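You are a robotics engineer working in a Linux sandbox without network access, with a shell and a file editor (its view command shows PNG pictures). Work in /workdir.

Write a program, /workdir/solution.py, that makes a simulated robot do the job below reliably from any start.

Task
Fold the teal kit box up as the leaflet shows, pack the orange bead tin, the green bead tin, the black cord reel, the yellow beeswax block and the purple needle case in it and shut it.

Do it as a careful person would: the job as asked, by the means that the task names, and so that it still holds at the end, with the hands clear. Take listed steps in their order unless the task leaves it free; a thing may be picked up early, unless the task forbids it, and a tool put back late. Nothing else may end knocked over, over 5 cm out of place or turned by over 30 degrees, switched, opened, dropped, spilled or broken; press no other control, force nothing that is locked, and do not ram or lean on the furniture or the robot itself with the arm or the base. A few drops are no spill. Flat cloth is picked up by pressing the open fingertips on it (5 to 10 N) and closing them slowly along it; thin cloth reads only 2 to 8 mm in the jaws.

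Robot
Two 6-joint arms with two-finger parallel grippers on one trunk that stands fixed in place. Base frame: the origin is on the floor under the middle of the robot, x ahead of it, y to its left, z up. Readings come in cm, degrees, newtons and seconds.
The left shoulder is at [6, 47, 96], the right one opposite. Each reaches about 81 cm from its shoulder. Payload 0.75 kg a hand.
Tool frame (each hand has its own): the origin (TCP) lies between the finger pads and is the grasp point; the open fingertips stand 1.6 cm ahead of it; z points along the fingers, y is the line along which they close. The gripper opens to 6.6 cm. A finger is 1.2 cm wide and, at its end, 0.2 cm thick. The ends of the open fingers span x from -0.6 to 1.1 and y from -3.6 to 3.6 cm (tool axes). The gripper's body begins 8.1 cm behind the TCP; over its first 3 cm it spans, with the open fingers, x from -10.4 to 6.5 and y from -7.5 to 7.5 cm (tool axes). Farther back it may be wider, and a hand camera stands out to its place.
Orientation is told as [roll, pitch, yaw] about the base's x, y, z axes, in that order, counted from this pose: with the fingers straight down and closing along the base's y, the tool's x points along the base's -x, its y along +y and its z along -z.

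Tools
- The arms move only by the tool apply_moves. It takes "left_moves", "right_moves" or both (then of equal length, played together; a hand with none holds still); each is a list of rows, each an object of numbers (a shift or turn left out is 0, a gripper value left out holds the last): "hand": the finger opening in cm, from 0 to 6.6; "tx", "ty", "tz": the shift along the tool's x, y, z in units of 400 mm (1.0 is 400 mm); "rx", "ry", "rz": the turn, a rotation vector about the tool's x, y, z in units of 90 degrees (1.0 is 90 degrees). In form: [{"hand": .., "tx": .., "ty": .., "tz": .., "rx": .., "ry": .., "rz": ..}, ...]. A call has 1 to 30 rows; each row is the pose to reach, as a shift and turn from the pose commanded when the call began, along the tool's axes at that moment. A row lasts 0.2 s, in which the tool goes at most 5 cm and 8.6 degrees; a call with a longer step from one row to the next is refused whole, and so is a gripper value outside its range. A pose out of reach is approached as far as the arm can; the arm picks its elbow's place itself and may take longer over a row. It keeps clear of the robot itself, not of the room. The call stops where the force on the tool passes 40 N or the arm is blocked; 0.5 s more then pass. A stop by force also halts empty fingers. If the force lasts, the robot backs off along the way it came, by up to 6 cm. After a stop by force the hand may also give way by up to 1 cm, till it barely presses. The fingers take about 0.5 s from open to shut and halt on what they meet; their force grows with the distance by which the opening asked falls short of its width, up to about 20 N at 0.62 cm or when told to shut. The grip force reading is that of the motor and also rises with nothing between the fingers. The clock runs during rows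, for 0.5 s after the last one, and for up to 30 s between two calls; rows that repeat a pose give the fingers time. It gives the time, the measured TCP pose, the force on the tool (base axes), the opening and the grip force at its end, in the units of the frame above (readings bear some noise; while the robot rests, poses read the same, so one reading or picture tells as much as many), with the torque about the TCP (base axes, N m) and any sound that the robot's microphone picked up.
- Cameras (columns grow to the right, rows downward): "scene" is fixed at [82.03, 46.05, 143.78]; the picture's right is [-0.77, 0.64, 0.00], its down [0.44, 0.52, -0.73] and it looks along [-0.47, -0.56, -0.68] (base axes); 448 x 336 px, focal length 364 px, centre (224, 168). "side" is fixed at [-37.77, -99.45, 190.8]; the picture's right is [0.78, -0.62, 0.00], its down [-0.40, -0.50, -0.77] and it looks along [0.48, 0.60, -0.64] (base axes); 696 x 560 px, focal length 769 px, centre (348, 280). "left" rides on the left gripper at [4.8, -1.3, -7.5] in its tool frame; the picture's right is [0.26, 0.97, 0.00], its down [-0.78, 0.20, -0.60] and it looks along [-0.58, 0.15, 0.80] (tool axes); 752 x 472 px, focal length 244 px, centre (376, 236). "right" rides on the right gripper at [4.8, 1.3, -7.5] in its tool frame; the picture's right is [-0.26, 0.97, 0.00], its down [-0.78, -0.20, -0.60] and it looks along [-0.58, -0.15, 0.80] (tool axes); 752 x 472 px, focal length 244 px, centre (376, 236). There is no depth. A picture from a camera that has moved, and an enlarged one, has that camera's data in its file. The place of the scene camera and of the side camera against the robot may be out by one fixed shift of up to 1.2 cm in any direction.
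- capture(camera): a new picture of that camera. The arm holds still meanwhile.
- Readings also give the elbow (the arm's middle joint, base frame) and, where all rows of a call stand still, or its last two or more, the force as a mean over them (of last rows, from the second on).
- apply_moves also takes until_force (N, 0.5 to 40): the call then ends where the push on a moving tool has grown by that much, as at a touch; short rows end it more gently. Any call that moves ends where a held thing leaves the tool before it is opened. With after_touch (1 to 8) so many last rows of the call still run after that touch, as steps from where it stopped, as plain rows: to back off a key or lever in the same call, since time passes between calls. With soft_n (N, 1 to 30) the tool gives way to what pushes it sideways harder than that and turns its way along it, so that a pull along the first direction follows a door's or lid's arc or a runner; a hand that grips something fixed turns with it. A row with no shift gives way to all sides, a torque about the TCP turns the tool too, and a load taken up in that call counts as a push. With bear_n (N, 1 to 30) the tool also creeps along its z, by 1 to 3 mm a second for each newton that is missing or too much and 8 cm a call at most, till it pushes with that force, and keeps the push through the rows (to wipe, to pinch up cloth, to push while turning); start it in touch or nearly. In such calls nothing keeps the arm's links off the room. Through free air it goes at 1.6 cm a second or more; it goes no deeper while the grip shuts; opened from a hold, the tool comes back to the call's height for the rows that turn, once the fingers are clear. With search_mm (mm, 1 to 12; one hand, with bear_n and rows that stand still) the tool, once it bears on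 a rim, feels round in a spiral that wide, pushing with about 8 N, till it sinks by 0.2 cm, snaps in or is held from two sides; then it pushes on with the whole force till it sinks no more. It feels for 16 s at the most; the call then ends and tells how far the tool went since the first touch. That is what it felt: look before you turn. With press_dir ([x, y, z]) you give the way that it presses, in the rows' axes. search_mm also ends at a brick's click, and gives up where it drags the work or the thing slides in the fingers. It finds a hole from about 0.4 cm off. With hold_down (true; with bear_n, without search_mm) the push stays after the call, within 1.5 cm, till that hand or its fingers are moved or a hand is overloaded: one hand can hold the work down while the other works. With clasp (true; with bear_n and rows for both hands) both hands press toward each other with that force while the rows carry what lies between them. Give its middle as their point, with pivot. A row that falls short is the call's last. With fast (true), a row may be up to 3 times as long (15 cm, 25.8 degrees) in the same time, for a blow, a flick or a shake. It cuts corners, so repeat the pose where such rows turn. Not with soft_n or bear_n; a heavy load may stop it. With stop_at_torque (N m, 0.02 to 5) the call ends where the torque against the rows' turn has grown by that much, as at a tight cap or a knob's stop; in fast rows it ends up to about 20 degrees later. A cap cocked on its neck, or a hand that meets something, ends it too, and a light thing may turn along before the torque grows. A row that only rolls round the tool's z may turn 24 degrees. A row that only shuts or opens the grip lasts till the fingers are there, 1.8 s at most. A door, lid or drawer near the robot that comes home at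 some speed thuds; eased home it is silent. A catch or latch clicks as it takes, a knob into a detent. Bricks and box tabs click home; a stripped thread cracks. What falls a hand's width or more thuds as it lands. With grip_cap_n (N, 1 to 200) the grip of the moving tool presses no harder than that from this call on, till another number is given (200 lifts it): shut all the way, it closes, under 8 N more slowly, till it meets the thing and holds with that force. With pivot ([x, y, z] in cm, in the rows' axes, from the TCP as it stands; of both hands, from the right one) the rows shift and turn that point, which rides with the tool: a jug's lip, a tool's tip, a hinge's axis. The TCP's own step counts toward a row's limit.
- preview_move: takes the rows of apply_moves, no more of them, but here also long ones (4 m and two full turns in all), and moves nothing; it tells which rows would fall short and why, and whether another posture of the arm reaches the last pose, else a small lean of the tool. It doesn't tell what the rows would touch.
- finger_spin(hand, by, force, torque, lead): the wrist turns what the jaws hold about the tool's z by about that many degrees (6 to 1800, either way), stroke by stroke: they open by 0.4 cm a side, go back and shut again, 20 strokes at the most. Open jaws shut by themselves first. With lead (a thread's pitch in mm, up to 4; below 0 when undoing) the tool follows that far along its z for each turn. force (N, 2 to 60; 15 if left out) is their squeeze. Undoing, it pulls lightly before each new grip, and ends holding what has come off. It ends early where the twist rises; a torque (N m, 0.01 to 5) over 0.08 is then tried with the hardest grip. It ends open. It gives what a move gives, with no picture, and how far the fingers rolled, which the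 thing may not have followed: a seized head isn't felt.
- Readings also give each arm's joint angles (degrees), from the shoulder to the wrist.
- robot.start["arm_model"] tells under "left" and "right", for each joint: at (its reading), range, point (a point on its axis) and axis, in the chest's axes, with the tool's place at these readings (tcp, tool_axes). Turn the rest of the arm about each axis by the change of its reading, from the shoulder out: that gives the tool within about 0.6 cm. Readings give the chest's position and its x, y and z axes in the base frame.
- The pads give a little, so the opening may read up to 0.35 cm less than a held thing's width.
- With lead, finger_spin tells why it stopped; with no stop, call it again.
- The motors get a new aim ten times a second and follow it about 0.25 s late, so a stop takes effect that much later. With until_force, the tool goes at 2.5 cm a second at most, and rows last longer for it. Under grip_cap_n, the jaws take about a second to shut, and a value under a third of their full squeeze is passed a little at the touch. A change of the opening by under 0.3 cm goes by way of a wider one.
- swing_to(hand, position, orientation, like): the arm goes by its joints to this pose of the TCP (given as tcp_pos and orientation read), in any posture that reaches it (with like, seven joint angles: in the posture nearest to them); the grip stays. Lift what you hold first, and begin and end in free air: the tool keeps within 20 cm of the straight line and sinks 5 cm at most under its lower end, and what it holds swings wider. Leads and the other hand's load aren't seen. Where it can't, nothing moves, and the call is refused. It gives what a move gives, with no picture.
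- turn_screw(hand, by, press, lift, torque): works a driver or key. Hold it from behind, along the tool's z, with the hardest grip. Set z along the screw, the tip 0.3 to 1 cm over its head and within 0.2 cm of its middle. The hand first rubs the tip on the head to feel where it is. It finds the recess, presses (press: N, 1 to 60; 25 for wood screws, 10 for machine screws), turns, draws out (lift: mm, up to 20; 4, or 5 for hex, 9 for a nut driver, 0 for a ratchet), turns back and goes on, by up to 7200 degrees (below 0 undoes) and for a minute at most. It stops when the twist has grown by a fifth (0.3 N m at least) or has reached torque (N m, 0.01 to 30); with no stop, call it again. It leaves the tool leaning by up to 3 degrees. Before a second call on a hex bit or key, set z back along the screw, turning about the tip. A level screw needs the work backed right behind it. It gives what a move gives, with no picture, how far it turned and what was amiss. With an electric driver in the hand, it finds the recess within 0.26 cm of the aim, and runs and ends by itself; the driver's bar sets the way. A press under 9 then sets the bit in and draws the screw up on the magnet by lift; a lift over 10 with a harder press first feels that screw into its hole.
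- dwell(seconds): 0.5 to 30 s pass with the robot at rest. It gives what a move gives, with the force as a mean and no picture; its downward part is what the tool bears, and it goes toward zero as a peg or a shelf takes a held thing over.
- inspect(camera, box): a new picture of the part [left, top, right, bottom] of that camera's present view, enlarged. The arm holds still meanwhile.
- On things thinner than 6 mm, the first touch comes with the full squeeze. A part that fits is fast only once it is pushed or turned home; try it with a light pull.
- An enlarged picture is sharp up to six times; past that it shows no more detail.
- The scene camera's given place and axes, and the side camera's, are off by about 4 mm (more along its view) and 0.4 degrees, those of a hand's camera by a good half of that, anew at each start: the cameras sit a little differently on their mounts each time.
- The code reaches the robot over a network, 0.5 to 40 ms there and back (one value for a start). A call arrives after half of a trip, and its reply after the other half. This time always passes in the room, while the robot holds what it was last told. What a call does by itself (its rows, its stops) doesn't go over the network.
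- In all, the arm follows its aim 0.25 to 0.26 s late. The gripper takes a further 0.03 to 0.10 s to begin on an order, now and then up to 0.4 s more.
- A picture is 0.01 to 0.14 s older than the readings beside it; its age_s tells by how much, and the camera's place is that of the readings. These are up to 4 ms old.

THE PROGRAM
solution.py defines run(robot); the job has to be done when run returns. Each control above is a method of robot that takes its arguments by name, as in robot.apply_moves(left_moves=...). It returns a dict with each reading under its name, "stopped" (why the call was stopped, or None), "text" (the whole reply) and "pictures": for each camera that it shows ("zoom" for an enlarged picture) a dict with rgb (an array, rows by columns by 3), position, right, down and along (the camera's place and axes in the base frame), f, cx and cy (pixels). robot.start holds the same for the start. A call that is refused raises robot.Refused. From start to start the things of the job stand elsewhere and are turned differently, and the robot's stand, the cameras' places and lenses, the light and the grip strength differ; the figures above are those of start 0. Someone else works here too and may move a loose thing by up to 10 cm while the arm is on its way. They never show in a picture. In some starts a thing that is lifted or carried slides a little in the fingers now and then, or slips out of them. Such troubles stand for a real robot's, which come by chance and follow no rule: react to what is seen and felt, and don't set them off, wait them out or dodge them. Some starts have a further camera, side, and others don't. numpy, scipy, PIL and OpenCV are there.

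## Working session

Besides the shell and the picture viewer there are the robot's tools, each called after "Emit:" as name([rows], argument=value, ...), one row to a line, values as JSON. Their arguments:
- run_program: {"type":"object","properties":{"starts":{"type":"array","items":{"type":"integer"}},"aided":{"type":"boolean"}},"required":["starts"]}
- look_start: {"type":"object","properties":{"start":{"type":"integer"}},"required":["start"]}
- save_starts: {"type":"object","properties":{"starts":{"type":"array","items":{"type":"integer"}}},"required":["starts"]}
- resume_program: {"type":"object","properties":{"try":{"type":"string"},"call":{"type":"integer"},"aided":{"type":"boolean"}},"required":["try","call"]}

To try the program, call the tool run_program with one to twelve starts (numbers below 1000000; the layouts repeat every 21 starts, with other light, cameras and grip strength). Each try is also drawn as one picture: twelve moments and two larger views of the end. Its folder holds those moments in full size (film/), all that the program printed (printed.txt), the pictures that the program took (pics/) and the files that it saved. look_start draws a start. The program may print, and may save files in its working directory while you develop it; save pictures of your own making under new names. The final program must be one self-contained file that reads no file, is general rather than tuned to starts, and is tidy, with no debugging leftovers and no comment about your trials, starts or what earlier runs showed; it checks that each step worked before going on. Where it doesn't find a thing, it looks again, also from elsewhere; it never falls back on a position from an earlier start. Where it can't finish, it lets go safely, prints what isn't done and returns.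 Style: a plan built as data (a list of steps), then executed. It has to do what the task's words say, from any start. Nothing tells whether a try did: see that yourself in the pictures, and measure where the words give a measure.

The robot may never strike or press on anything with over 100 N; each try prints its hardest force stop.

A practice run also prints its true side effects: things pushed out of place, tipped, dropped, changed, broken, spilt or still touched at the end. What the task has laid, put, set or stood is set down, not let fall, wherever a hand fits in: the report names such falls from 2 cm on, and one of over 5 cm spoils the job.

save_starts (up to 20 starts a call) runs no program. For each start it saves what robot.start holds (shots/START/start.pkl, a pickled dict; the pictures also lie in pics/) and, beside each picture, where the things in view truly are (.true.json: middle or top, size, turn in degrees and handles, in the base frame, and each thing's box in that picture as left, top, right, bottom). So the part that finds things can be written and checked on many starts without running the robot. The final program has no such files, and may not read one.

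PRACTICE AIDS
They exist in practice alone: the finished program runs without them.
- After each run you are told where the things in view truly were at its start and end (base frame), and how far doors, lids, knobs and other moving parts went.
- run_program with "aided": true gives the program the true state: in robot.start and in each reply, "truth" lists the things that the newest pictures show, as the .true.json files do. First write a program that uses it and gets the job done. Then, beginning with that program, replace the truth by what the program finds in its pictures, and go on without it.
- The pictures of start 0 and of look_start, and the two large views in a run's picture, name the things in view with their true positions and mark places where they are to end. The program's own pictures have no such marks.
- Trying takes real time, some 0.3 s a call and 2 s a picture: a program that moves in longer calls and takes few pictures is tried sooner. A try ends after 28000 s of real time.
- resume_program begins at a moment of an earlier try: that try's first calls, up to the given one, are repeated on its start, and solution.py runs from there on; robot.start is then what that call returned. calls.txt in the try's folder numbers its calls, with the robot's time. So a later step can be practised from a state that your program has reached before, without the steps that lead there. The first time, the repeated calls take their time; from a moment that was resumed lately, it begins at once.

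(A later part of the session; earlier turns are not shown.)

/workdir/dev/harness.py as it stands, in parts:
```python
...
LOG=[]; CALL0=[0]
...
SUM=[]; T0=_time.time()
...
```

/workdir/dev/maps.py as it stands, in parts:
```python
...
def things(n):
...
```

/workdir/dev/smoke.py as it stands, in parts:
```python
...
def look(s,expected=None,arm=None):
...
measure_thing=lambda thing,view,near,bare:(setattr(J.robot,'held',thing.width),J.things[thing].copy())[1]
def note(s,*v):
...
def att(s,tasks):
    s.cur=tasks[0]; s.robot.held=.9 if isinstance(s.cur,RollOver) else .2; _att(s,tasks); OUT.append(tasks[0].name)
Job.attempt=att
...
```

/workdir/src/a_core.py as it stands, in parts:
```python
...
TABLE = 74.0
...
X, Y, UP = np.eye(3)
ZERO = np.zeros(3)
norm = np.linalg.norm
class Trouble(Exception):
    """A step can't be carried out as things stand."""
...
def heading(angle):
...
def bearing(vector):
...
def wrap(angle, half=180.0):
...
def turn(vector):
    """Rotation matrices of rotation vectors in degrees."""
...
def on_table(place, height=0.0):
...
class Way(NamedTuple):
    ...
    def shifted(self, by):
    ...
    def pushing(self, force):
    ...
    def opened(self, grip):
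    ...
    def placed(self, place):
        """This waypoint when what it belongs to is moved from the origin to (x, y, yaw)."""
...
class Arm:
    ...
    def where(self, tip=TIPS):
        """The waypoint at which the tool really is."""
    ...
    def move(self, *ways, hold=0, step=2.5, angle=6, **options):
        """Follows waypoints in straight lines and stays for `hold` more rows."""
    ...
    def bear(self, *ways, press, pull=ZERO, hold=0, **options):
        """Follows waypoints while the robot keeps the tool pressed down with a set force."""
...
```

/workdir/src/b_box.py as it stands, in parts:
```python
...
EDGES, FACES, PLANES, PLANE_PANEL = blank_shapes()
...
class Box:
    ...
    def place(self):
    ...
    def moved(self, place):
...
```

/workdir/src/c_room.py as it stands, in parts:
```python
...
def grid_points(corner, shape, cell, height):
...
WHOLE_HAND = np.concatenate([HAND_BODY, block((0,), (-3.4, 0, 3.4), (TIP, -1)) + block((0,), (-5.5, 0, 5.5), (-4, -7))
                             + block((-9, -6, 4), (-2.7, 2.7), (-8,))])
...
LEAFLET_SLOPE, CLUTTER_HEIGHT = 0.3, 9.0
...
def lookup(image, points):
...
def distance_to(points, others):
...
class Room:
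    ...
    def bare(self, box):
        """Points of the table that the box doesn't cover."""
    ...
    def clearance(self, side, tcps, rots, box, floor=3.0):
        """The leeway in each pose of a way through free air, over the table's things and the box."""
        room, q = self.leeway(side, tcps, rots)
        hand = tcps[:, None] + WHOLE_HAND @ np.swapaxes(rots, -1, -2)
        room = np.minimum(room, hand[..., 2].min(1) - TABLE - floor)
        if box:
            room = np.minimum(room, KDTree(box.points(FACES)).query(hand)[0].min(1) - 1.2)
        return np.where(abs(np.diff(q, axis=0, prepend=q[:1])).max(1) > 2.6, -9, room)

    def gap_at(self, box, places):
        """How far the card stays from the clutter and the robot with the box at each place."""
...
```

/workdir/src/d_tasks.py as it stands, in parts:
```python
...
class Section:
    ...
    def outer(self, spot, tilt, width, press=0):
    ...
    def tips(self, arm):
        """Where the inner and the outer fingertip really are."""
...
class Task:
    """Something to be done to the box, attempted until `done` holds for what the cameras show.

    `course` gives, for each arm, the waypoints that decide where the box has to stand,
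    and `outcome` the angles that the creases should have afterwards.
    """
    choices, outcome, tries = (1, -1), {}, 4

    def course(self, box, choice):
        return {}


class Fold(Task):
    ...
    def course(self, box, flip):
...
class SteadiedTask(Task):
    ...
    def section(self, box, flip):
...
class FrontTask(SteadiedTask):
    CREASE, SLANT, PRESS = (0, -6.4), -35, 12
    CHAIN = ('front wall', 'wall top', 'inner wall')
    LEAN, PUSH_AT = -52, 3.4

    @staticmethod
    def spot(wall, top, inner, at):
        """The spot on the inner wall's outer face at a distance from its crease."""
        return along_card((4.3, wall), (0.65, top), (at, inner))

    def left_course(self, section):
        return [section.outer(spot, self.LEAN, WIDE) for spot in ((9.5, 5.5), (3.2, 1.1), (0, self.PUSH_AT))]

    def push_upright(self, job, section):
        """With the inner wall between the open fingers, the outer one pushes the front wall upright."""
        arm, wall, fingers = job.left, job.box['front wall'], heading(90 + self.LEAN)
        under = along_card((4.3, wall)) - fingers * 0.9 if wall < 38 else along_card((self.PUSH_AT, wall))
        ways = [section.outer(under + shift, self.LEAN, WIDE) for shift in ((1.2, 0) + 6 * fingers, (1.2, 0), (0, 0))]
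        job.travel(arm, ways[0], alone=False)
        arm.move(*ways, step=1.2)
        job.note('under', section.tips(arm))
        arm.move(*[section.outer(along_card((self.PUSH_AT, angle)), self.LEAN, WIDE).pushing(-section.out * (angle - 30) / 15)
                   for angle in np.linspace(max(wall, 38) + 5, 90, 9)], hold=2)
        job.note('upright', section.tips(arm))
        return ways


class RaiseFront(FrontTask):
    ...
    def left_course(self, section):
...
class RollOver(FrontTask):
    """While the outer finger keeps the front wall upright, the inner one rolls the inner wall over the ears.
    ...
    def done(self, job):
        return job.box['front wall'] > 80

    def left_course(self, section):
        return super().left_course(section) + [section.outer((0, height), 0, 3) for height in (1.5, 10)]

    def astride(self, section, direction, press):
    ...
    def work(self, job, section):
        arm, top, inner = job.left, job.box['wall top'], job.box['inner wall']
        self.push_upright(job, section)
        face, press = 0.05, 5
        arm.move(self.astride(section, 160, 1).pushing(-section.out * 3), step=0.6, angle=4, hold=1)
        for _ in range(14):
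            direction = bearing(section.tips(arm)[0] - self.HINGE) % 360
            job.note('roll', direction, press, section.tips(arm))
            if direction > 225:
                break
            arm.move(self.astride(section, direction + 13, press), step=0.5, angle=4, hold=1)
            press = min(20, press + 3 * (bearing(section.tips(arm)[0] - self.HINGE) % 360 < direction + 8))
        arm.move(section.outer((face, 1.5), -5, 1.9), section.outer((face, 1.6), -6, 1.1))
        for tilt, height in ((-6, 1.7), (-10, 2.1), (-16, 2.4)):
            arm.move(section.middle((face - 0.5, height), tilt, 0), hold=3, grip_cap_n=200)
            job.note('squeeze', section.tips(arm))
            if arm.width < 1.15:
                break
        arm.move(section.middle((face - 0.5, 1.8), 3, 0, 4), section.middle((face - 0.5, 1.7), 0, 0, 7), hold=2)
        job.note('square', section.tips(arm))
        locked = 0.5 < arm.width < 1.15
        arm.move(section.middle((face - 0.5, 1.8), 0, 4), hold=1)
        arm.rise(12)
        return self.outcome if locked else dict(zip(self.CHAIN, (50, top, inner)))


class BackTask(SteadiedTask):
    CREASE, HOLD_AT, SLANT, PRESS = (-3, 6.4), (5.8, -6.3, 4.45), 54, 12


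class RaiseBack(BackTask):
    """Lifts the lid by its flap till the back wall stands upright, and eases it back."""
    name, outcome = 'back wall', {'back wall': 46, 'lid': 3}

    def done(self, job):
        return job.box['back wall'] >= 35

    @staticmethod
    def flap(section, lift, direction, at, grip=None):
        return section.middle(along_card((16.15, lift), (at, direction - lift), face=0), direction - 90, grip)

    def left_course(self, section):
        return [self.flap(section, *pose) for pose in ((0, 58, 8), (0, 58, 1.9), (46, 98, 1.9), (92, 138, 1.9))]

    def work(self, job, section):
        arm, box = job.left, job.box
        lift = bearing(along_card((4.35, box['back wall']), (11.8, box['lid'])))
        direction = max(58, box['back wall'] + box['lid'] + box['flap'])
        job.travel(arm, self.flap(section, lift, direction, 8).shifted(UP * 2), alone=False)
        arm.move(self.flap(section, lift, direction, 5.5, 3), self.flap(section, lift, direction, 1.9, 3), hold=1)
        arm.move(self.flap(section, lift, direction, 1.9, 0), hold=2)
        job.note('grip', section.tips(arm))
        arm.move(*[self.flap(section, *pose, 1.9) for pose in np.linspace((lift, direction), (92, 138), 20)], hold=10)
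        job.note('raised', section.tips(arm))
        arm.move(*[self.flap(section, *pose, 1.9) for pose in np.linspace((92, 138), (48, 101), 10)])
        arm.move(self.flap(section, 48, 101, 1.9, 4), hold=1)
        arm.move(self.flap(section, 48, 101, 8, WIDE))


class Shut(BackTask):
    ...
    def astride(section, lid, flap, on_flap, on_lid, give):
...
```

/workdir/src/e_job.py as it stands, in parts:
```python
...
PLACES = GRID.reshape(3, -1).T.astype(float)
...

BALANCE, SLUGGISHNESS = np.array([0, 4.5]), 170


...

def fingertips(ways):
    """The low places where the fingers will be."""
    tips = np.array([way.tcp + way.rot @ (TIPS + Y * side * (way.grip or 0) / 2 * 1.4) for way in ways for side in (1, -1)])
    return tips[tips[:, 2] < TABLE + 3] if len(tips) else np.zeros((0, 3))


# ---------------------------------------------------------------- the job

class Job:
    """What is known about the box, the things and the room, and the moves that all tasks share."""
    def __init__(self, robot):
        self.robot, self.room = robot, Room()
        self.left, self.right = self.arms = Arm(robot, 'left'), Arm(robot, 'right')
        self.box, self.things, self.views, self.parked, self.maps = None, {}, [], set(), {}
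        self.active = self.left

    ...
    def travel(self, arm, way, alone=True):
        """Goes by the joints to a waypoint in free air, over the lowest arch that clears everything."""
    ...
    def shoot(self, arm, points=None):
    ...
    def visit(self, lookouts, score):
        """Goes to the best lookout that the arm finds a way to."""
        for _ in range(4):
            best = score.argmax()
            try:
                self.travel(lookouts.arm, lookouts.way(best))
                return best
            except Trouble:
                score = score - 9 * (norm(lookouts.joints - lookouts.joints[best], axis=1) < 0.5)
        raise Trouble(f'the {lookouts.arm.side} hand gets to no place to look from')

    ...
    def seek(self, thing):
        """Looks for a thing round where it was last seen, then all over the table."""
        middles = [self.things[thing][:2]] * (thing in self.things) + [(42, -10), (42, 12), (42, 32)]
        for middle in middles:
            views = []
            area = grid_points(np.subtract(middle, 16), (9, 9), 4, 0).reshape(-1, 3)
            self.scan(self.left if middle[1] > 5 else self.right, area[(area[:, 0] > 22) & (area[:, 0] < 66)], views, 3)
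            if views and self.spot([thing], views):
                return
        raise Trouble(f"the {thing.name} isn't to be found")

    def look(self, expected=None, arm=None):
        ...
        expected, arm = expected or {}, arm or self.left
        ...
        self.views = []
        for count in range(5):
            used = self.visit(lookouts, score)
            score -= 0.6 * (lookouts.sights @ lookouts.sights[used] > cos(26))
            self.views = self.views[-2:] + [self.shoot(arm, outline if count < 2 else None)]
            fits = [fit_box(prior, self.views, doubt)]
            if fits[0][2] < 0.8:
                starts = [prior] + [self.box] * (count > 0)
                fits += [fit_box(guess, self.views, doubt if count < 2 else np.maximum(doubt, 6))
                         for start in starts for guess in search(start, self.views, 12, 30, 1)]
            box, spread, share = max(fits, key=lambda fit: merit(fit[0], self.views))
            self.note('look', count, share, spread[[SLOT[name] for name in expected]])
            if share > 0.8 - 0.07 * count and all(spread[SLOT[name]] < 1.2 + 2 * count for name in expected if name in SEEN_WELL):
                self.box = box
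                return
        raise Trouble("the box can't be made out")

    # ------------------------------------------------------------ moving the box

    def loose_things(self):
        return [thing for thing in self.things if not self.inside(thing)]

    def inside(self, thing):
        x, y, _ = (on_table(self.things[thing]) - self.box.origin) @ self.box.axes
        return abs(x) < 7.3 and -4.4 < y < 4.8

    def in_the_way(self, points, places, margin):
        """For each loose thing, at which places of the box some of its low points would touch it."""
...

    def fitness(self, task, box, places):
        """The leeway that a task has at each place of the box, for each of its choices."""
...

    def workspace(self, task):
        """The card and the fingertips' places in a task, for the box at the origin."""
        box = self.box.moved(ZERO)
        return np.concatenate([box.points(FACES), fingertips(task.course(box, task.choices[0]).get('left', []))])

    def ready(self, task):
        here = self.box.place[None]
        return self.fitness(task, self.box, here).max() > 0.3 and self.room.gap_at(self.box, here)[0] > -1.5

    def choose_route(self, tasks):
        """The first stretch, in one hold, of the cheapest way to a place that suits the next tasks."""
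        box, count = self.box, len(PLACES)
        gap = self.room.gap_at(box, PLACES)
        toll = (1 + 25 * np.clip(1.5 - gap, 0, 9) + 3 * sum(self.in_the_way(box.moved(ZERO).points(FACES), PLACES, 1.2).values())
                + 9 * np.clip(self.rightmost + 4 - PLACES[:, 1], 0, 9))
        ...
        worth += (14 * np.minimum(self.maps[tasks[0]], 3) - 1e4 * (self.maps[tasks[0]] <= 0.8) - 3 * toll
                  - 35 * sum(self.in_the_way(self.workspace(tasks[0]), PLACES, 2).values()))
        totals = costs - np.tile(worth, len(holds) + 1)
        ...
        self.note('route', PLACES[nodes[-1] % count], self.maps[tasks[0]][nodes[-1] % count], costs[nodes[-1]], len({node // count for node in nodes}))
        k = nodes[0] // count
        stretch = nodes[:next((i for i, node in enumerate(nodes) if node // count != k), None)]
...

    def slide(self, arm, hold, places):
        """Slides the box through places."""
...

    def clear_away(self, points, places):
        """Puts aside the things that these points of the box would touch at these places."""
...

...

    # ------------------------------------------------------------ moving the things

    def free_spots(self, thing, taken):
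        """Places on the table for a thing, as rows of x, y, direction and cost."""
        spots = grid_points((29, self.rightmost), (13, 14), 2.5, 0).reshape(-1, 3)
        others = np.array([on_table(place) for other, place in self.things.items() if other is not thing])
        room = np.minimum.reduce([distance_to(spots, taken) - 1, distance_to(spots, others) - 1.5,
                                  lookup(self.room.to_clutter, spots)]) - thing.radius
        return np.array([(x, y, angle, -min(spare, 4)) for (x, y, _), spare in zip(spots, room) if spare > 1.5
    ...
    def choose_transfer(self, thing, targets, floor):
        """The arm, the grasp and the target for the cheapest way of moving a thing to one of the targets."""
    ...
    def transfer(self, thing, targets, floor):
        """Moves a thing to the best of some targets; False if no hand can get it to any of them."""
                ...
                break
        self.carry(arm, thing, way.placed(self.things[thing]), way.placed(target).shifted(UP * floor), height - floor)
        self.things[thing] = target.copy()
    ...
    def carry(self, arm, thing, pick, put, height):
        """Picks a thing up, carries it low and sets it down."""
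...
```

```bash
cd /workdir && python3 - <<'E'
p='/workdir/src/e_job.py'; s=open(p).read()
def rep(a,b):
    global s
    assert s.count(a)==1,(s.count(a),a); s=s.replace(a,b)
def cut(a,b,new):
    global s
    i=s.index(a); j=s.index(b,i); s=s[:i]+new+s[j:]
rep("self.box, self.things, self.views, self.parked, self.maps = None, {}, [], set(), {}",
    "self.box, self.things, self.views, self.maps = None, {}, [], {}\n        self.parked, self.stuck = set(), set()")
rep("[(42, -10), (42, 12), (42, 32)]","[(42, -10), (42, 12), (42, 32), (38, 52)]")
cut("    def in_the_way(","    def fitness(",'''    def gaps(self, points, places):
        """How far each loose thing is from the low ones of these points, at each place of the box."""
        points, axes = points[points[:, 2] < TABLE + 3], turn(places[:, 2:] * UP)
        return {thing: distance_to(np.einsum('ni,nij->nj', on_table(self.things[thing]) - places * [1, 1, 0], axes), points)
                - thing.radius for thing in self.loose_things()}

    def crowding(self, points, places):
        """What it costs that these points come near the loose things, at each place of the box."""
        return sum((np.clip(4 - gap, 0, 3) / 3 + (gap < 1.5) * (1 + 40 * (thing in self.stuck))
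                    for thing, gap in self.gaps(points, places).items()), np.zeros(len(places)))

''')
cut("    def ready(","    def choose_route(",'''    def ready(self, task):
        here = self.box.place[None]
        return (self.fitness(task, self.box, here).max() > 0.3 and self.room.gap_at(self.box, here)[0] > -1.5
                and self.crowding(self.workspace(task), here)[0] < 40)

''')
rep('"""The first stretch, in one hold, of the cheapest way to a place that suits the next tasks."""','"""The cheapest way to a place that suits the next tasks: its first hold and stretch, and all its places."""')
rep("3 * sum(self.in_the_way(box.moved(ZERO).points(FACES), PLACES, 1.2).values())","1.5 * self.crowding(box.moved(ZERO).points(FACES), PLACES)")
rep("35 * sum(self.in_the_way(self.workspace(tasks[0]), PLACES, 2).values()))","18 * self.crowding(self.workspace(tasks[0]), PLACES))")
cut("        k = nodes[0] // count","    def slide(",'''        holds_used, cells = np.divmod(nodes, count)
        return *holds[holds_used[0]], PLACES[cells[np.cumprod(holds_used == holds_used[0]) > 0]], PLACES[cells]

''')
cut("    def clear_away(","    # ------------------------------------------------------------ moving the things",'''    def clear_away(self, task, places):
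        """Puts aside what is in the way of the box at these places and of the task at the last; tells if anything was."""
        card, workspace = self.box.moved(ZERO).points(FACES), self.workspace(task)
        uses = [(card, place) for place in places[2:]] + [(workspace, places[-1])]
        blocking = {thing: None for points, place in uses for thing, gap in self.gaps(points, place[None]).items() if gap < 0.9}
        taken = np.concatenate([points @ turn(UP * place[2]).T + place * [1, 1, 0] for points, place in [(card, self.box.place)] + uses])
        for thing in blocking:
            if thing in self.stuck:
                raise Trouble(f"the {thing.name} is in the box's way")
            spots = self.free_spots(thing, taken[taken[:, 2] < TABLE + 9])
            spots[:, 3] -= 0.5 * np.minimum(norm(spots[:, :2] - WORKPLACE, axis=1), 40)
            self.note('aside', thing.name, len(spots))
            if not self.transfer(thing, spots, 0):
                self.stuck.add(thing)
        return bool(blocking)

    def make_ready(self, tasks):
        """Brings the box to a place where the first task can be done, and tells how to do it there."""
        task, self.stuck = tasks[0], set()
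        for _ in range(14):
            if not self.ready(task):
                arm, hold, stretch, route = self.choose_route(tasks)
                if not self.clear_away(task, route):
                    self.slide(arm, hold, stretch)
                    self.look()
                    self.stuck = set()
            elif not self.clear_away(task, self.box.place[None]):
                return task.choices[self.fitness(task, self.box, self.box.place[None]).argmax()]
        raise Trouble(f"the box doesn't get to a place for the {task.name}")

''')
rep("spots = grid_points((29, self.rightmost), (13, 14), 2.5, 0).reshape(-1, 3)","spots = grid_points((29, self.rightmost), (13, int((66 - self.rightmost) / 2.5)), 2.5, 0).reshape(-1, 3)")
rep("lookup(self.room.to_clutter, spots)]) - thing.radius","lookup(self.room.to_clutter, spots) - 1]) - thing.radius")
rep("BALANCE, SLUGGISHNESS = np.array([0, 4.5]), 170","BALANCE, SLUGGISHNESS = np.array([0, 4.5]), 170\nWORKPLACE = np.array([38.0, 12.0])")
cut("        for _ in range(4):\n            choice = self.choose_transfer","        self.carry(arm, thing",'''        for count in range(5):
            choice = self.choose_transfer(thing, targets, floor) if len(targets) else None
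            if not choice:
                return False
            arm, way, target, height = choice
            before = self.things[thing]
            self.travel(arm, way.placed(before).shifted(UP * 7))
            view = self.shoot(arm)
            seen = measure_thing(thing, view, before[:2], self.room.bare(self.box))
            self.note('measured', arm.side, before, seen, target)
            if seen is None:
                in_view = self.spot([thing], [view])
                if not in_view:
                    self.seek(thing)
                if not (in_view and count):
                    continue
                seen = self.things[thing]
            seen[2] = before[2] + wrap(seen[2] - before[2], 90) * (thing.length != thing.width)
            self.things[thing] = seen
            if norm(seen[:2] - before[:2]) < 1.5 and abs(seen[2] - before[2]) < 20:
                break
        else:
            raise Trouble(f"the {thing.name} can't be made out")
''')
open(p,'w').write(s)

p='/workdir/src/d_tasks.py'; s=open(p).read()
rep("CREASE, SLANT, PRESS = (0, -6.4), -35, 12","CREASE, SLANT, PRESS = (0, -6.4), -35, 13")
rep("(5.8, -6.3, 4.45), 54, 12","(5.8, -6.3, 4.45), 54, 10")
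rep("        return job.box['front wall'] > 80\n\n    def left_course(self, section):\n        return super().left_course(section) + [section.outer((0, height)",
    "        return job.box['front wall'] > 82 and job.box['wall top'] + job.box['inner wall'] > 150\n\n    def left_course(self, section):\n        return super().left_course(section) + [section.outer((0, height)")
open(p,'w').write(s)
E
cat > /tmp/ck.sh <<'E'
for s in 0 1 2 3 4 9; do ls runs/083_start$s/ck_*.pkl | sort -t_ -k3 -n | head -1; done
E
python3 dev/smoke.py $(bash /tmp/ck.sh) 2>&1 | sed 's/\(right side|\|left side|\|left wing|\|right wing|\)//g'
```

```text
runs/083_start0/ck_42.pkl [39.  0. 15.] route [42. 14. 50.] 3.1 18.0 1|left front ear|right front ear|left back ear|right back ear|route [ 40.  12. 140.] 3.9 12.6 1|wall top|wall top|front wall|front wall|inner wall|route [52. 16. 80.] 3.4 10.2 1|route [ 56.  22. 120.] 3.0 6.6 1|flap|flap|route [ 34.   8. -10.] 1.4 22.1 1|back wall|yellow beeswax block|purple needle case|orange bead tin|green bead tin|black cord reel|black cord reel|lid {} {'front wall': 4.6, 'inner wall': 3.4, 'back wall': 6.1, 'lid': 0.2} calls 585 t 1207 cpu 14 

runs/083_start1/ck_42.pkl [  31.   10. -103.] route [  40.   18. -120.] 3.6 13.8 1|left front ear|right front ear|left back ear|right back ear|route [ 40.  14. 140.] 3.2 21.6 1|aside orange bead tin 424|route [ 40.  12. 140.] 3.9 14.8 1|wall top|wall top|front wall|front wall|inner wall|route [50. 20. 90.] 3.4 9.2 1|route [ 36.   4. -30.] 2.3 19.8 1|flap|flap|back wall|yellow beeswax block|purple needle case|orange bead tin|orange bead tin|green bead tin|black cord reel|black cord reel|lid {} {'front wall': 4.6, 'inner wall': 3.4, 'back wall': 6.2, 'lid': 0.9} calls 613 t 1240 cpu 13 

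yellow beeswax block: no hand can take the yellow beeswax block
yellow beeswax block: no hand can take the yellow beeswax block
yellow beeswax block: no hand can take the yellow beeswax block
yellow beeswax block: no hand can take the yellow beeswax block
yellow beeswax block: no hand can take the yellow beeswax block
yellow beeswax block: no hand can take the yellow beeswax block
yellow beeswax block: no hand can take the yellow beeswax block
runs/083_start2/ck_42.pkl [56. 19. -5.] route [  46.   24. -130.] 3.2 51.7 1|left front ear|right front ear|left back ear|right back ear|route [  50.   26. -150.] 2.5 3.5 1|wall top|wall top|route [ 40.  14. 140.] 1.9 73.5 1|aside orange bead tin 368|aside yellow beeswax block 232|aside black cord reel 264|route [ 40.  14. 140.] 1.9 17.5 1|front wall|front wall|inner wall|route [ 58.  30. 100.] 3.0 15.2 1|flap|flap|route [ 36.  12. -10.] 2.7 20.2 1|back wall|yellow beeswax block|yellow beeswax block|yellow beeswax block|yellow beeswax block|yellow beeswax block|yellow beeswax block|yellow beeswax block|Traceback (most recent call last):
  File "/workdir/dev/smoke.py", line 52, in <module>
    while plan: job.carry_out(plan[0][1],[t for _,ts in plan[1:] for t in ts]); plan.pop(0)
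                ~~~~~~~~~~~~~^^^^^^^^^^^^^^^^^^^^^^^^^^^^^^^^^^^^^^^^^^^^^^^^^
  File "<string>", line 1918, in carry_out
Trouble: the yellow beeswax block doesn't stay as it should
 {} {'front wall': 4.8, 'inner wall': 3.5, 'back wall': 6.3} calls 501 t 1097 cpu 17 

runs/083_start3/ck_43.pkl [ 36.  11. -89.] route [  42.   18. -120.] 3.3 6.9 1|left front ear|right front ear|left back ear|right back ear|route [ 40.  14. 140.] 4.0 19.4 1|wall top|wall top|front wall|front wall|inner wall|route [50. 20. 90.] 3.4 8.9 1|route [ 56.  22. 120.] 3.0 5.1 1|flap|flap|route [ 36.   4. -30.] 1.4 69.4 3|route [ 36.   4. -30.] 1.4 3.7 1|back wall|yellow beeswax block|purple needle case|orange bead tin|green bead tin|black cord reel|black cord reel|lid {} {'front wall': 4.8, 'inner wall': 3.5, 'back wall': 6.2, 'lid': 0.9} calls 596 t 1220 cpu 14 

yellow beeswax block: no hand can take the yellow beeswax block
yellow beeswax block: no hand can take the yellow beeswax block
yellow beeswax block: no hand can take the yellow beeswax block
yellow beeswax block: no hand can take the yellow beeswax block
yellow beeswax block: no hand can take the yellow beeswax block
yellow beeswax block: no hand can take the yellow beeswax block
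yellow beeswax block: no hand can take the yellow beeswax block
runs/083_start4/ck_41.pkl [  39.   37. -134.] route [  42.   28. -120.] 3.3 5.3 1|left front ear|right front ear|left back ear|right back ear|route [ 44.  28. -40.] 4.2 11.1 1|wall top|wall top|route [ 40.  12. 140.] 2.5 86.3 1|aside green bead tin 192|aside orange bead tin 120|aside yellow beeswax block 40|route [  34.    8. -180.] 3.0 28.9 1|front wall|front wall|inner wall|route [ 58.  30. 100.] 3.0 20.5 1|flap|flap|route [ 36.  12. -10.] 2.7 20.2 1|back wall|yellow beeswax block|yellow beeswax block|yellow beeswax block|yellow beeswax block|yellow beeswax block|yellow beeswax block|yellow beeswax block|Traceback (most recent call last):
  File "/workdir/dev/smoke.py", line 52, in <module>
    while plan: job.carry_out(plan[0][1],[t for _,ts in plan[1:] for t in ts]); plan.pop(0)
                ~~~~~~~~~~~~~^^^^^^^^^^^^^^^^^^^^^^^^^^^^^^^^^^^^^^^^^^^^^^^^^
  File "<string>", line 1918, in carry_out
Trouble: the yellow beeswax block doesn't stay as it should
 {} {'front wall': 4.4, 'inner wall': 2.8, 'back wall': 6.3} calls 498 t 1096 cpu 14 

runs/083_start9/ck_43.pkl [ 38.   7. -83.] route [  42.   16. -130.] 2.5 59.3 3|route [  40.   16. -120.] 3.0 5.1 1|left front ear|right front ear|left back ear|right back ear|route [ 38.  14. 140.] 2.5 17.1 1|wall top|wall top|front wall|front wall|inner wall|route [50. 18. 90.] 2.7 10.6 1|route [ 56.  22. 120.] 3.0 5.4 1|flap|flap|route [ 38.   6. -40.] 0.8 69.5 3|route [ 38.   6. -40.] 0.8 9.8 1|back wall|yellow beeswax block|yellow beeswax block|purple needle case|purple needle case|orange bead tin|green bead tin|black cord reel|black cord reel|lid {} {'front wall': 4.7, 'inner wall': 3.4, 'back wall': 6.6, 'lid': 1.3} calls 644 t 1297 cpu 16 
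```

```bash
cd /workdir && ls pics | head -50; ls runs/00[1-4]*/pics | head -30
```

```text
leaf.png
m.png
maps.png
scenes.png
runs/002_start1/pics:
000_left.json
000_left.png
000_right.json
000_right.png
000_scene.json
000_scene.png
000_side.json
000_side.png
001_zoom.json
001_zoom.png
002_zoom.json
002_zoom.png
003_zoom.json
003_zoom.png
004_zoom.json
004_zoom.png
005_zoom.json
005_zoom.png
006_zoom.json
006_zoom.png
007_zoom.json
007_zoom.png
008_zoom.json
008_zoom.png
009_side.json
009_side.png

runs/003_start15/pics:
000_left.json
```

View /workdir/pics/leaf.png

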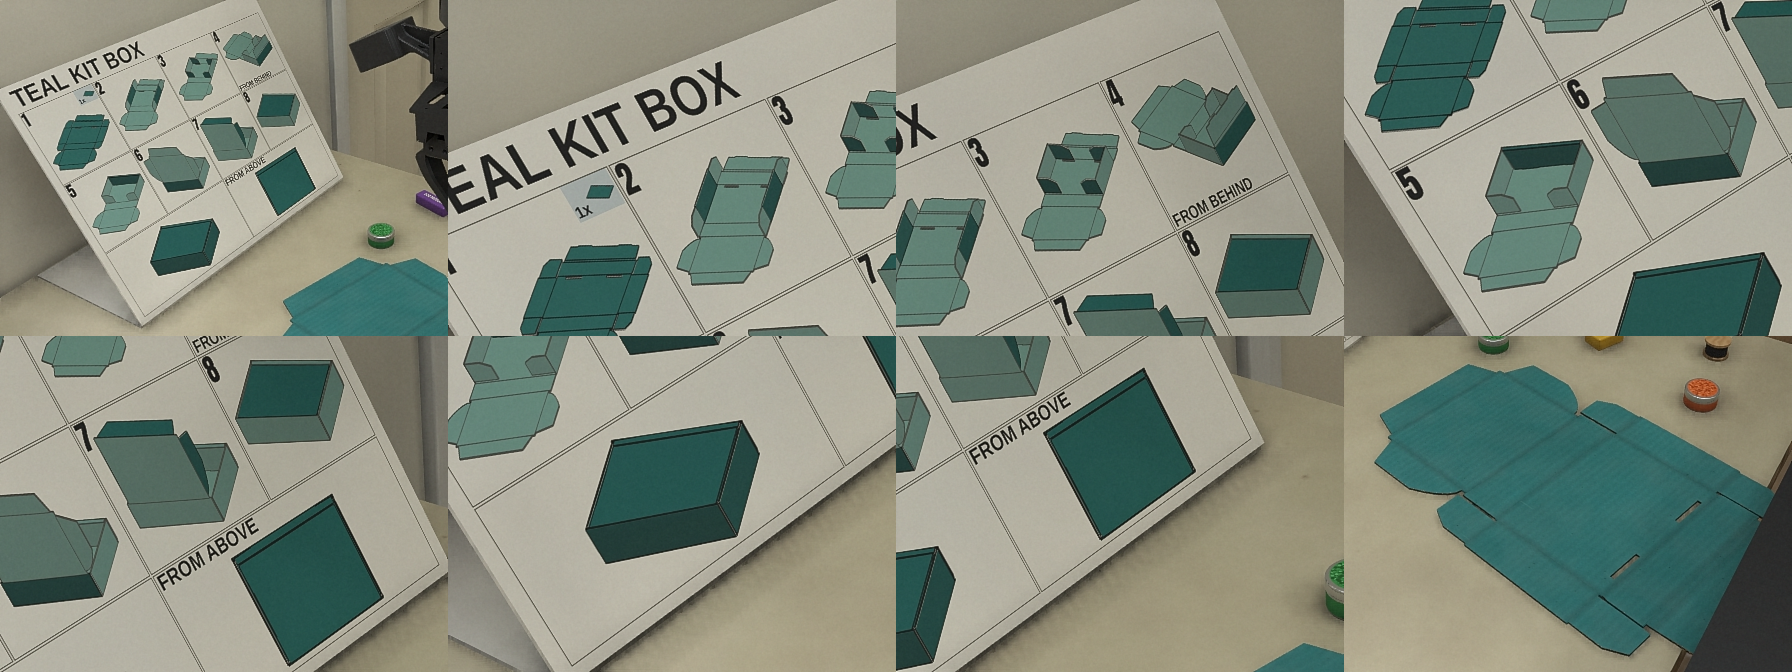

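```bash
cd /workdir && cat > dev/ed.py <<'E'
class Ed:
    def __init__(s,name): s.p='/workdir/src/'+name+'.py'; s.s=open(s.p).read()
    def rep(s,a,b):
        assert s.s.count(a)==1,(s.s.count(a),a); s.s=s.s.replace(a,b); s.save()
    def cut(s,a,b,new):
        i=s.s.index(a); j=s.s.index(b,i); s.s=s.s[:i]+new+s.s[j:]; s.save()
    def save(s): open(s.p,'w').write(s.s)
A,B,C,D,E=[Ed(n) for n in('a_core','b_box','c_room','d_tasks','e_job')]
E
PYTHONPATH=dev python3 - <<'X'
from ed import *
E.cut("def fingertips(ways):","# ---------------------------------------------------------------- the job","")
E.cut("    def workspace(","    def ready(",'''    def workspace(self, task):
        """The card, the hands' low parts in a task and what else it needs free, for the box at the origin."""
        box = self.box.moved(ZERO)
        hands = [way.tcp + WHOLE_HAND @ way.rot.T for ways in task.course(box, task.choices[0]).values() for way in ways]
        return np.concatenate([box.points(FACES), task.KEEP_FREE, *[hand[hand[:, 2] < TABLE + 3] for hand in hands]])

''')
E.rep("taken[taken[:, 2] < TABLE + 9]","taken")
E.rep("spots[:, 3] -= 0.5 * np.minimum(norm(spots[:, :2] - WORKPLACE, axis=1), 40)","spots[:, 3] += 0.5 * abs(norm(spots[:, :2] - WORKPLACE, axis=1) - task.ASIDE)")
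D.rep('''    and `outcome` the angles that the creases should have afterwards.
    """
    choices, outcome, tries = (1, -1), {}, 4
''','''    and `outcome` the angles that the creases should have afterwards. Things in its way
    are put `ASIDE` so far from the middle of the workplace.
    """
    choices, outcome, tries = (1, -1), {}, 4
    KEEP_FREE, ASIDE = np.zeros((0, 3)), 43
''')
D.rep('''    """Lifts the lid by its flap till the back wall stands upright, and eases it back."""
    name, outcome = 'back wall', {'back wall': 46, 'lid': 3}
''','''    """Lifts the lid by its flap till the back wall stands upright, and eases it back.

    No thing may lie behind the lid by then, as it would have to be carried high over it.
    """
    name, outcome = 'back wall', {'back wall': 46, 'lid': 3}
    KEEP_FREE, ASIDE = grid_points((-39, 10), (27, 21), 3, 0).reshape(-1, 3), 0
''')
C.rep('''        room = np.minimum(room, hand[..., 2].min(1) - TABLE - floor)
''','''        height = hand[..., 2] - TABLE
        room = np.minimum(room, height.min(1) - floor)
        room = np.minimum(room, np.maximum(lookup(self.to_clutter, hand) - 0.5, height - CLUTTER_HEIGHT).min(1))
''')
X
sed -i "s/    s.cur=tasks\[0\]; s.robot.held/    s.cur=tasks[0]; s.robot.held/" dev/smoke.py
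python3 dev/smoke.py $(bash /tmp/ck.sh) 2>&1 | sed 's/\(right side|\|left side|\|left wing|\|right wing|\|[a-z]* [a-z]* ear|\)//g; s/  */ /g'
```

```text
runs/083_start0/ck_42.pkl [39. 0. 15.] route [42. 14. 50.] 3.1 18.0 1|route [ 40. 12. 140.] 3.9 12.6 1|wall top|wall top|front wall|front wall|inner wall|route [52. 16. 80.] 3.4 10.2 1|route [ 56. 22. 120.] 3.0 6.6 1|flap|flap|route [ 34. 8. -10.] 1.4 22.1 1|back wall|yellow beeswax block|purple needle case|orange bead tin|green bead tin|black cord reel|black cord reel|lid {} {'front wall': 4.6, 'inner wall': 3.4, 'back wall': 6.1, 'lid': 0.2} calls 585 t 1207 cpu 13 

runs/083_start1/ck_42.pkl [ 31. 10. -103.] route [ 40. 18. -120.] 3.6 13.8 1|route [ 40. 14. 140.] 3.2 21.6 1|aside orange bead tin 424|route [ 40. 12. 140.] 3.9 14.8 1|wall top|wall top|front wall|front wall|inner wall|route [50. 20. 90.] 3.4 9.2 1|route [ 36. 4. -30.] 2.3 19.8 1|flap|flap|aside orange bead tin 320|aside black cord reel 328|back wall|yellow beeswax block|purple needle case|orange bead tin|green bead tin|black cord reel|lid {} {'front wall': 4.6, 'inner wall': 3.4, 'back wall': 6.2, 'lid': 0.9} calls 607 t 1223 cpu 13 

runs/083_start2/ck_42.pkl [56. 19. -5.] route [ 46. 24. -130.] 3.2 51.7 1|route [ 50. 26. -150.] 2.5 3.5 1|wall top|wall top|route [ 40. 14. 140.] 1.9 73.5 1|aside orange bead tin 368|aside yellow beeswax block 192|aside black cord reel 264|route [ 40. 14. 140.] 1.9 17.5 1|front wall|front wall|inner wall|route [ 58. 30. 100.] 3.0 15.2 1|flap|flap|route [ 36. 12. -10.] 2.7 20.2 1|aside yellow beeswax block 240|aside orange bead tin 288|aside black cord reel 288|route [ 36. 12. -10.] 2.7 20.7 1|back wall|yellow beeswax block|purple needle case|purple needle case|orange bead tin|green bead tin|black cord reel|lid {} {'front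 wall': 4.8, 'inner wall': 3.5, 'back wall': 6.3, 'lid': 1.2} calls 677 t 1339 cpu 17 

runs/083_start3/ck_43.pkl [ 36. 11. -89.] route [ 42. 18. -120.] 3.3 6.9 1|route [ 40. 14. 140.] 4.0 19.4 1|wall top|wall top|front wall|front wall|inner wall|route [50. 20. 90.] 3.4 8.9 1|route [ 56. 22. 120.] 3.0 5.1 1|flap|flap|route [ 36. 4. -30.] 1.4 69.4 3|route [ 36. 4. -30.] 1.4 3.7 1|back wall|yellow beeswax block|purple needle case|orange bead tin|green bead tin|black cord reel|black cord reel|lid {} {'front wall': 4.8, 'inner wall': 3.5, 'back wall': 6.2, 'lid': 0.9} calls 596 t 1220 cpu 14 

runs/083_start4/ck_41.pkl [ 39. 37. -134.] route [ 42. 28. -120.] 3.3 5.3 1|route [ 46. 28. -40.] 3.7 11.4 1|wall top|wall top|route [ 40. 12. 140.] 2.5 86.6 1|aside green bead tin 200|aside orange bead tin 136|aside yellow beeswax block 32|route [ 34. 8. -180.] 3.0 32.7 1|front wall|front wall|inner wall|route [ 58. 30. 100.] 3.0 20.5 1|flap|flap|route [ 36. 12. -10.] 2.7 20.2 1|aside orange bead tin 224|aside green bead tin 160|route [ 38. 12. -10.] 2.6 19.9 1|back wall|yellow beeswax block|purple needle case|orange bead tin|green bead tin|black cord reel|lid {} {'front wall': 4.4, 'inner wall': 2.8, 'back wall': 6.4, 'lid': 1.2} calls 641 t 1278 cpu 16 

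runs/083_start9/ck_43.pkl [ 38. 7. -83.] route [ 42. 16. -130.] 2.5 59.3 3|route [ 40. 16. -120.] 3.0 5.1 1|route [ 38. 14. 140.] 2.5 17.1 1|wall top|wall top|front wall|front wall|inner wall|route [50. 18. 90.] 2.7 10.6 1|route [ 56. 22. 120.] 3.0 5.4 1|flap|flap|route [ 34. 2. -30.] 0.9 72.6 3|route [ 34. 2. -30.] 0.9 8.4 1|back wall|yellow beeswax block|purple needle case|orange bead tin|green bead tin|black cord reel|black cord reel|lid {} {'front wall': 4.7, 'inner wall': 3.4, 'back wall': 6.1, 'lid': 0.5} calls 607 t 1241 cpu 16 
```

```bash
cd /workdir && cat > dev/extra.py <<'E'
def _crank(self,job,section):
    arm=job.left
    self.push_upright(job, section)
    face, press = 0.05, 5
    arm.move(self.astride(section, 160, 1).pushing(-section.out * 3), step=0.6, angle=4, hold=1)
    for _ in range(5):
        direction = bearing(section.tips(arm)[0] - self.HINGE) % 360
        job.note('roll', direction, press, section.tips(arm))
        if direction > 180: break
        arm.move(self.astride(section, direction + 13, press), step=0.5, angle=4, hold=1); press+=2
    inner, outer = section.tips(arm); r=norm(inner-self.HINGE); o=np.array([0.05,min(outer[1],2.3)])
    arm.bear(arm.way,press=16,hold=2); job.note('bear',section.tips(arm))
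    for a,b in((direction+4,205),(209,222),(226,240)):
        ways=[]
        for d in np.linspace(a,b,5):
            tip=self.HINGE+r*heading(d); ways.append(section.outer(o,min(-8,bearing(o-tip)),norm(o-tip)).opened(0))
        arm.bear(*ways,press=16 if b<230 else 8,grip_cap_n=9,hold=2); job.note('crank',b,section.tips(arm))
    arm.way=arm.where()
    return self.lock(job,section)
_work=RollOver.work
def _w(self,job,section):
    self.k=getattr(self,'k',-1)+1
    return (_crank if self.k%2 else _work)(self,job,section)
RollOver.work=_w
_co=Job.carry_out
def _co2(job,tasks,later):
    if isinstance(tasks[0],RaiseBack) and getattr(job,'bad',0): raise Trouble('front not locked')
    try: _co(job,tasks,later)
    except Trouble as e:
        if not isinstance(tasks[0],(FrontTask,Pack)): raise
        LOG.append('TROUBLE %s'%e); SUM.append('FAIL'); job.bad=isinstance(tasks[0],FrontTask)
Job.carry_out=_co2
E
PYTHONPATH=dev python3 - <<'X'
from ed import *
D.rep("""        arm, top, inner = job.left, job.box['wall top'], job.box['inner wall']
        self.push_upright(job, section)
        face, press = 0.05, 5
""","""        arm, press = job.left, 5
        self.push_upright(job, section)
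""")
D.rep("""        arm.move(section.outer((face, 1.5), -5, 1.9), section.outer((face, 1.6), -6, 1.1))
""","""        return self.lock(job, section)

    def lock(self, job, section):
        arm, face, top, inner = job.left, 0.05, job.box['wall top'], job.box['inner wall']
        if arm.width > 2.2:
            arm.move(section.outer((face, 1.5), -7, 1.9, 3), hold=1, grip_cap_n=200)
            job.note('narrow', section.tips(arm))
        arm.move(section.outer((face, 1.6), -6, 1.1), grip_cap_n=200)
""")
X
./mk.py 13 2700; python3 dev/smoke.py runs/083_start0/ck_42.pkl | cut -c1-100
```

```text
02:44 2055
runs/083_start0/ck_42.pkl [39.  0. 15.] route [42. 14. 50.] 3.1 18.0 1|left side|left side|left side
```

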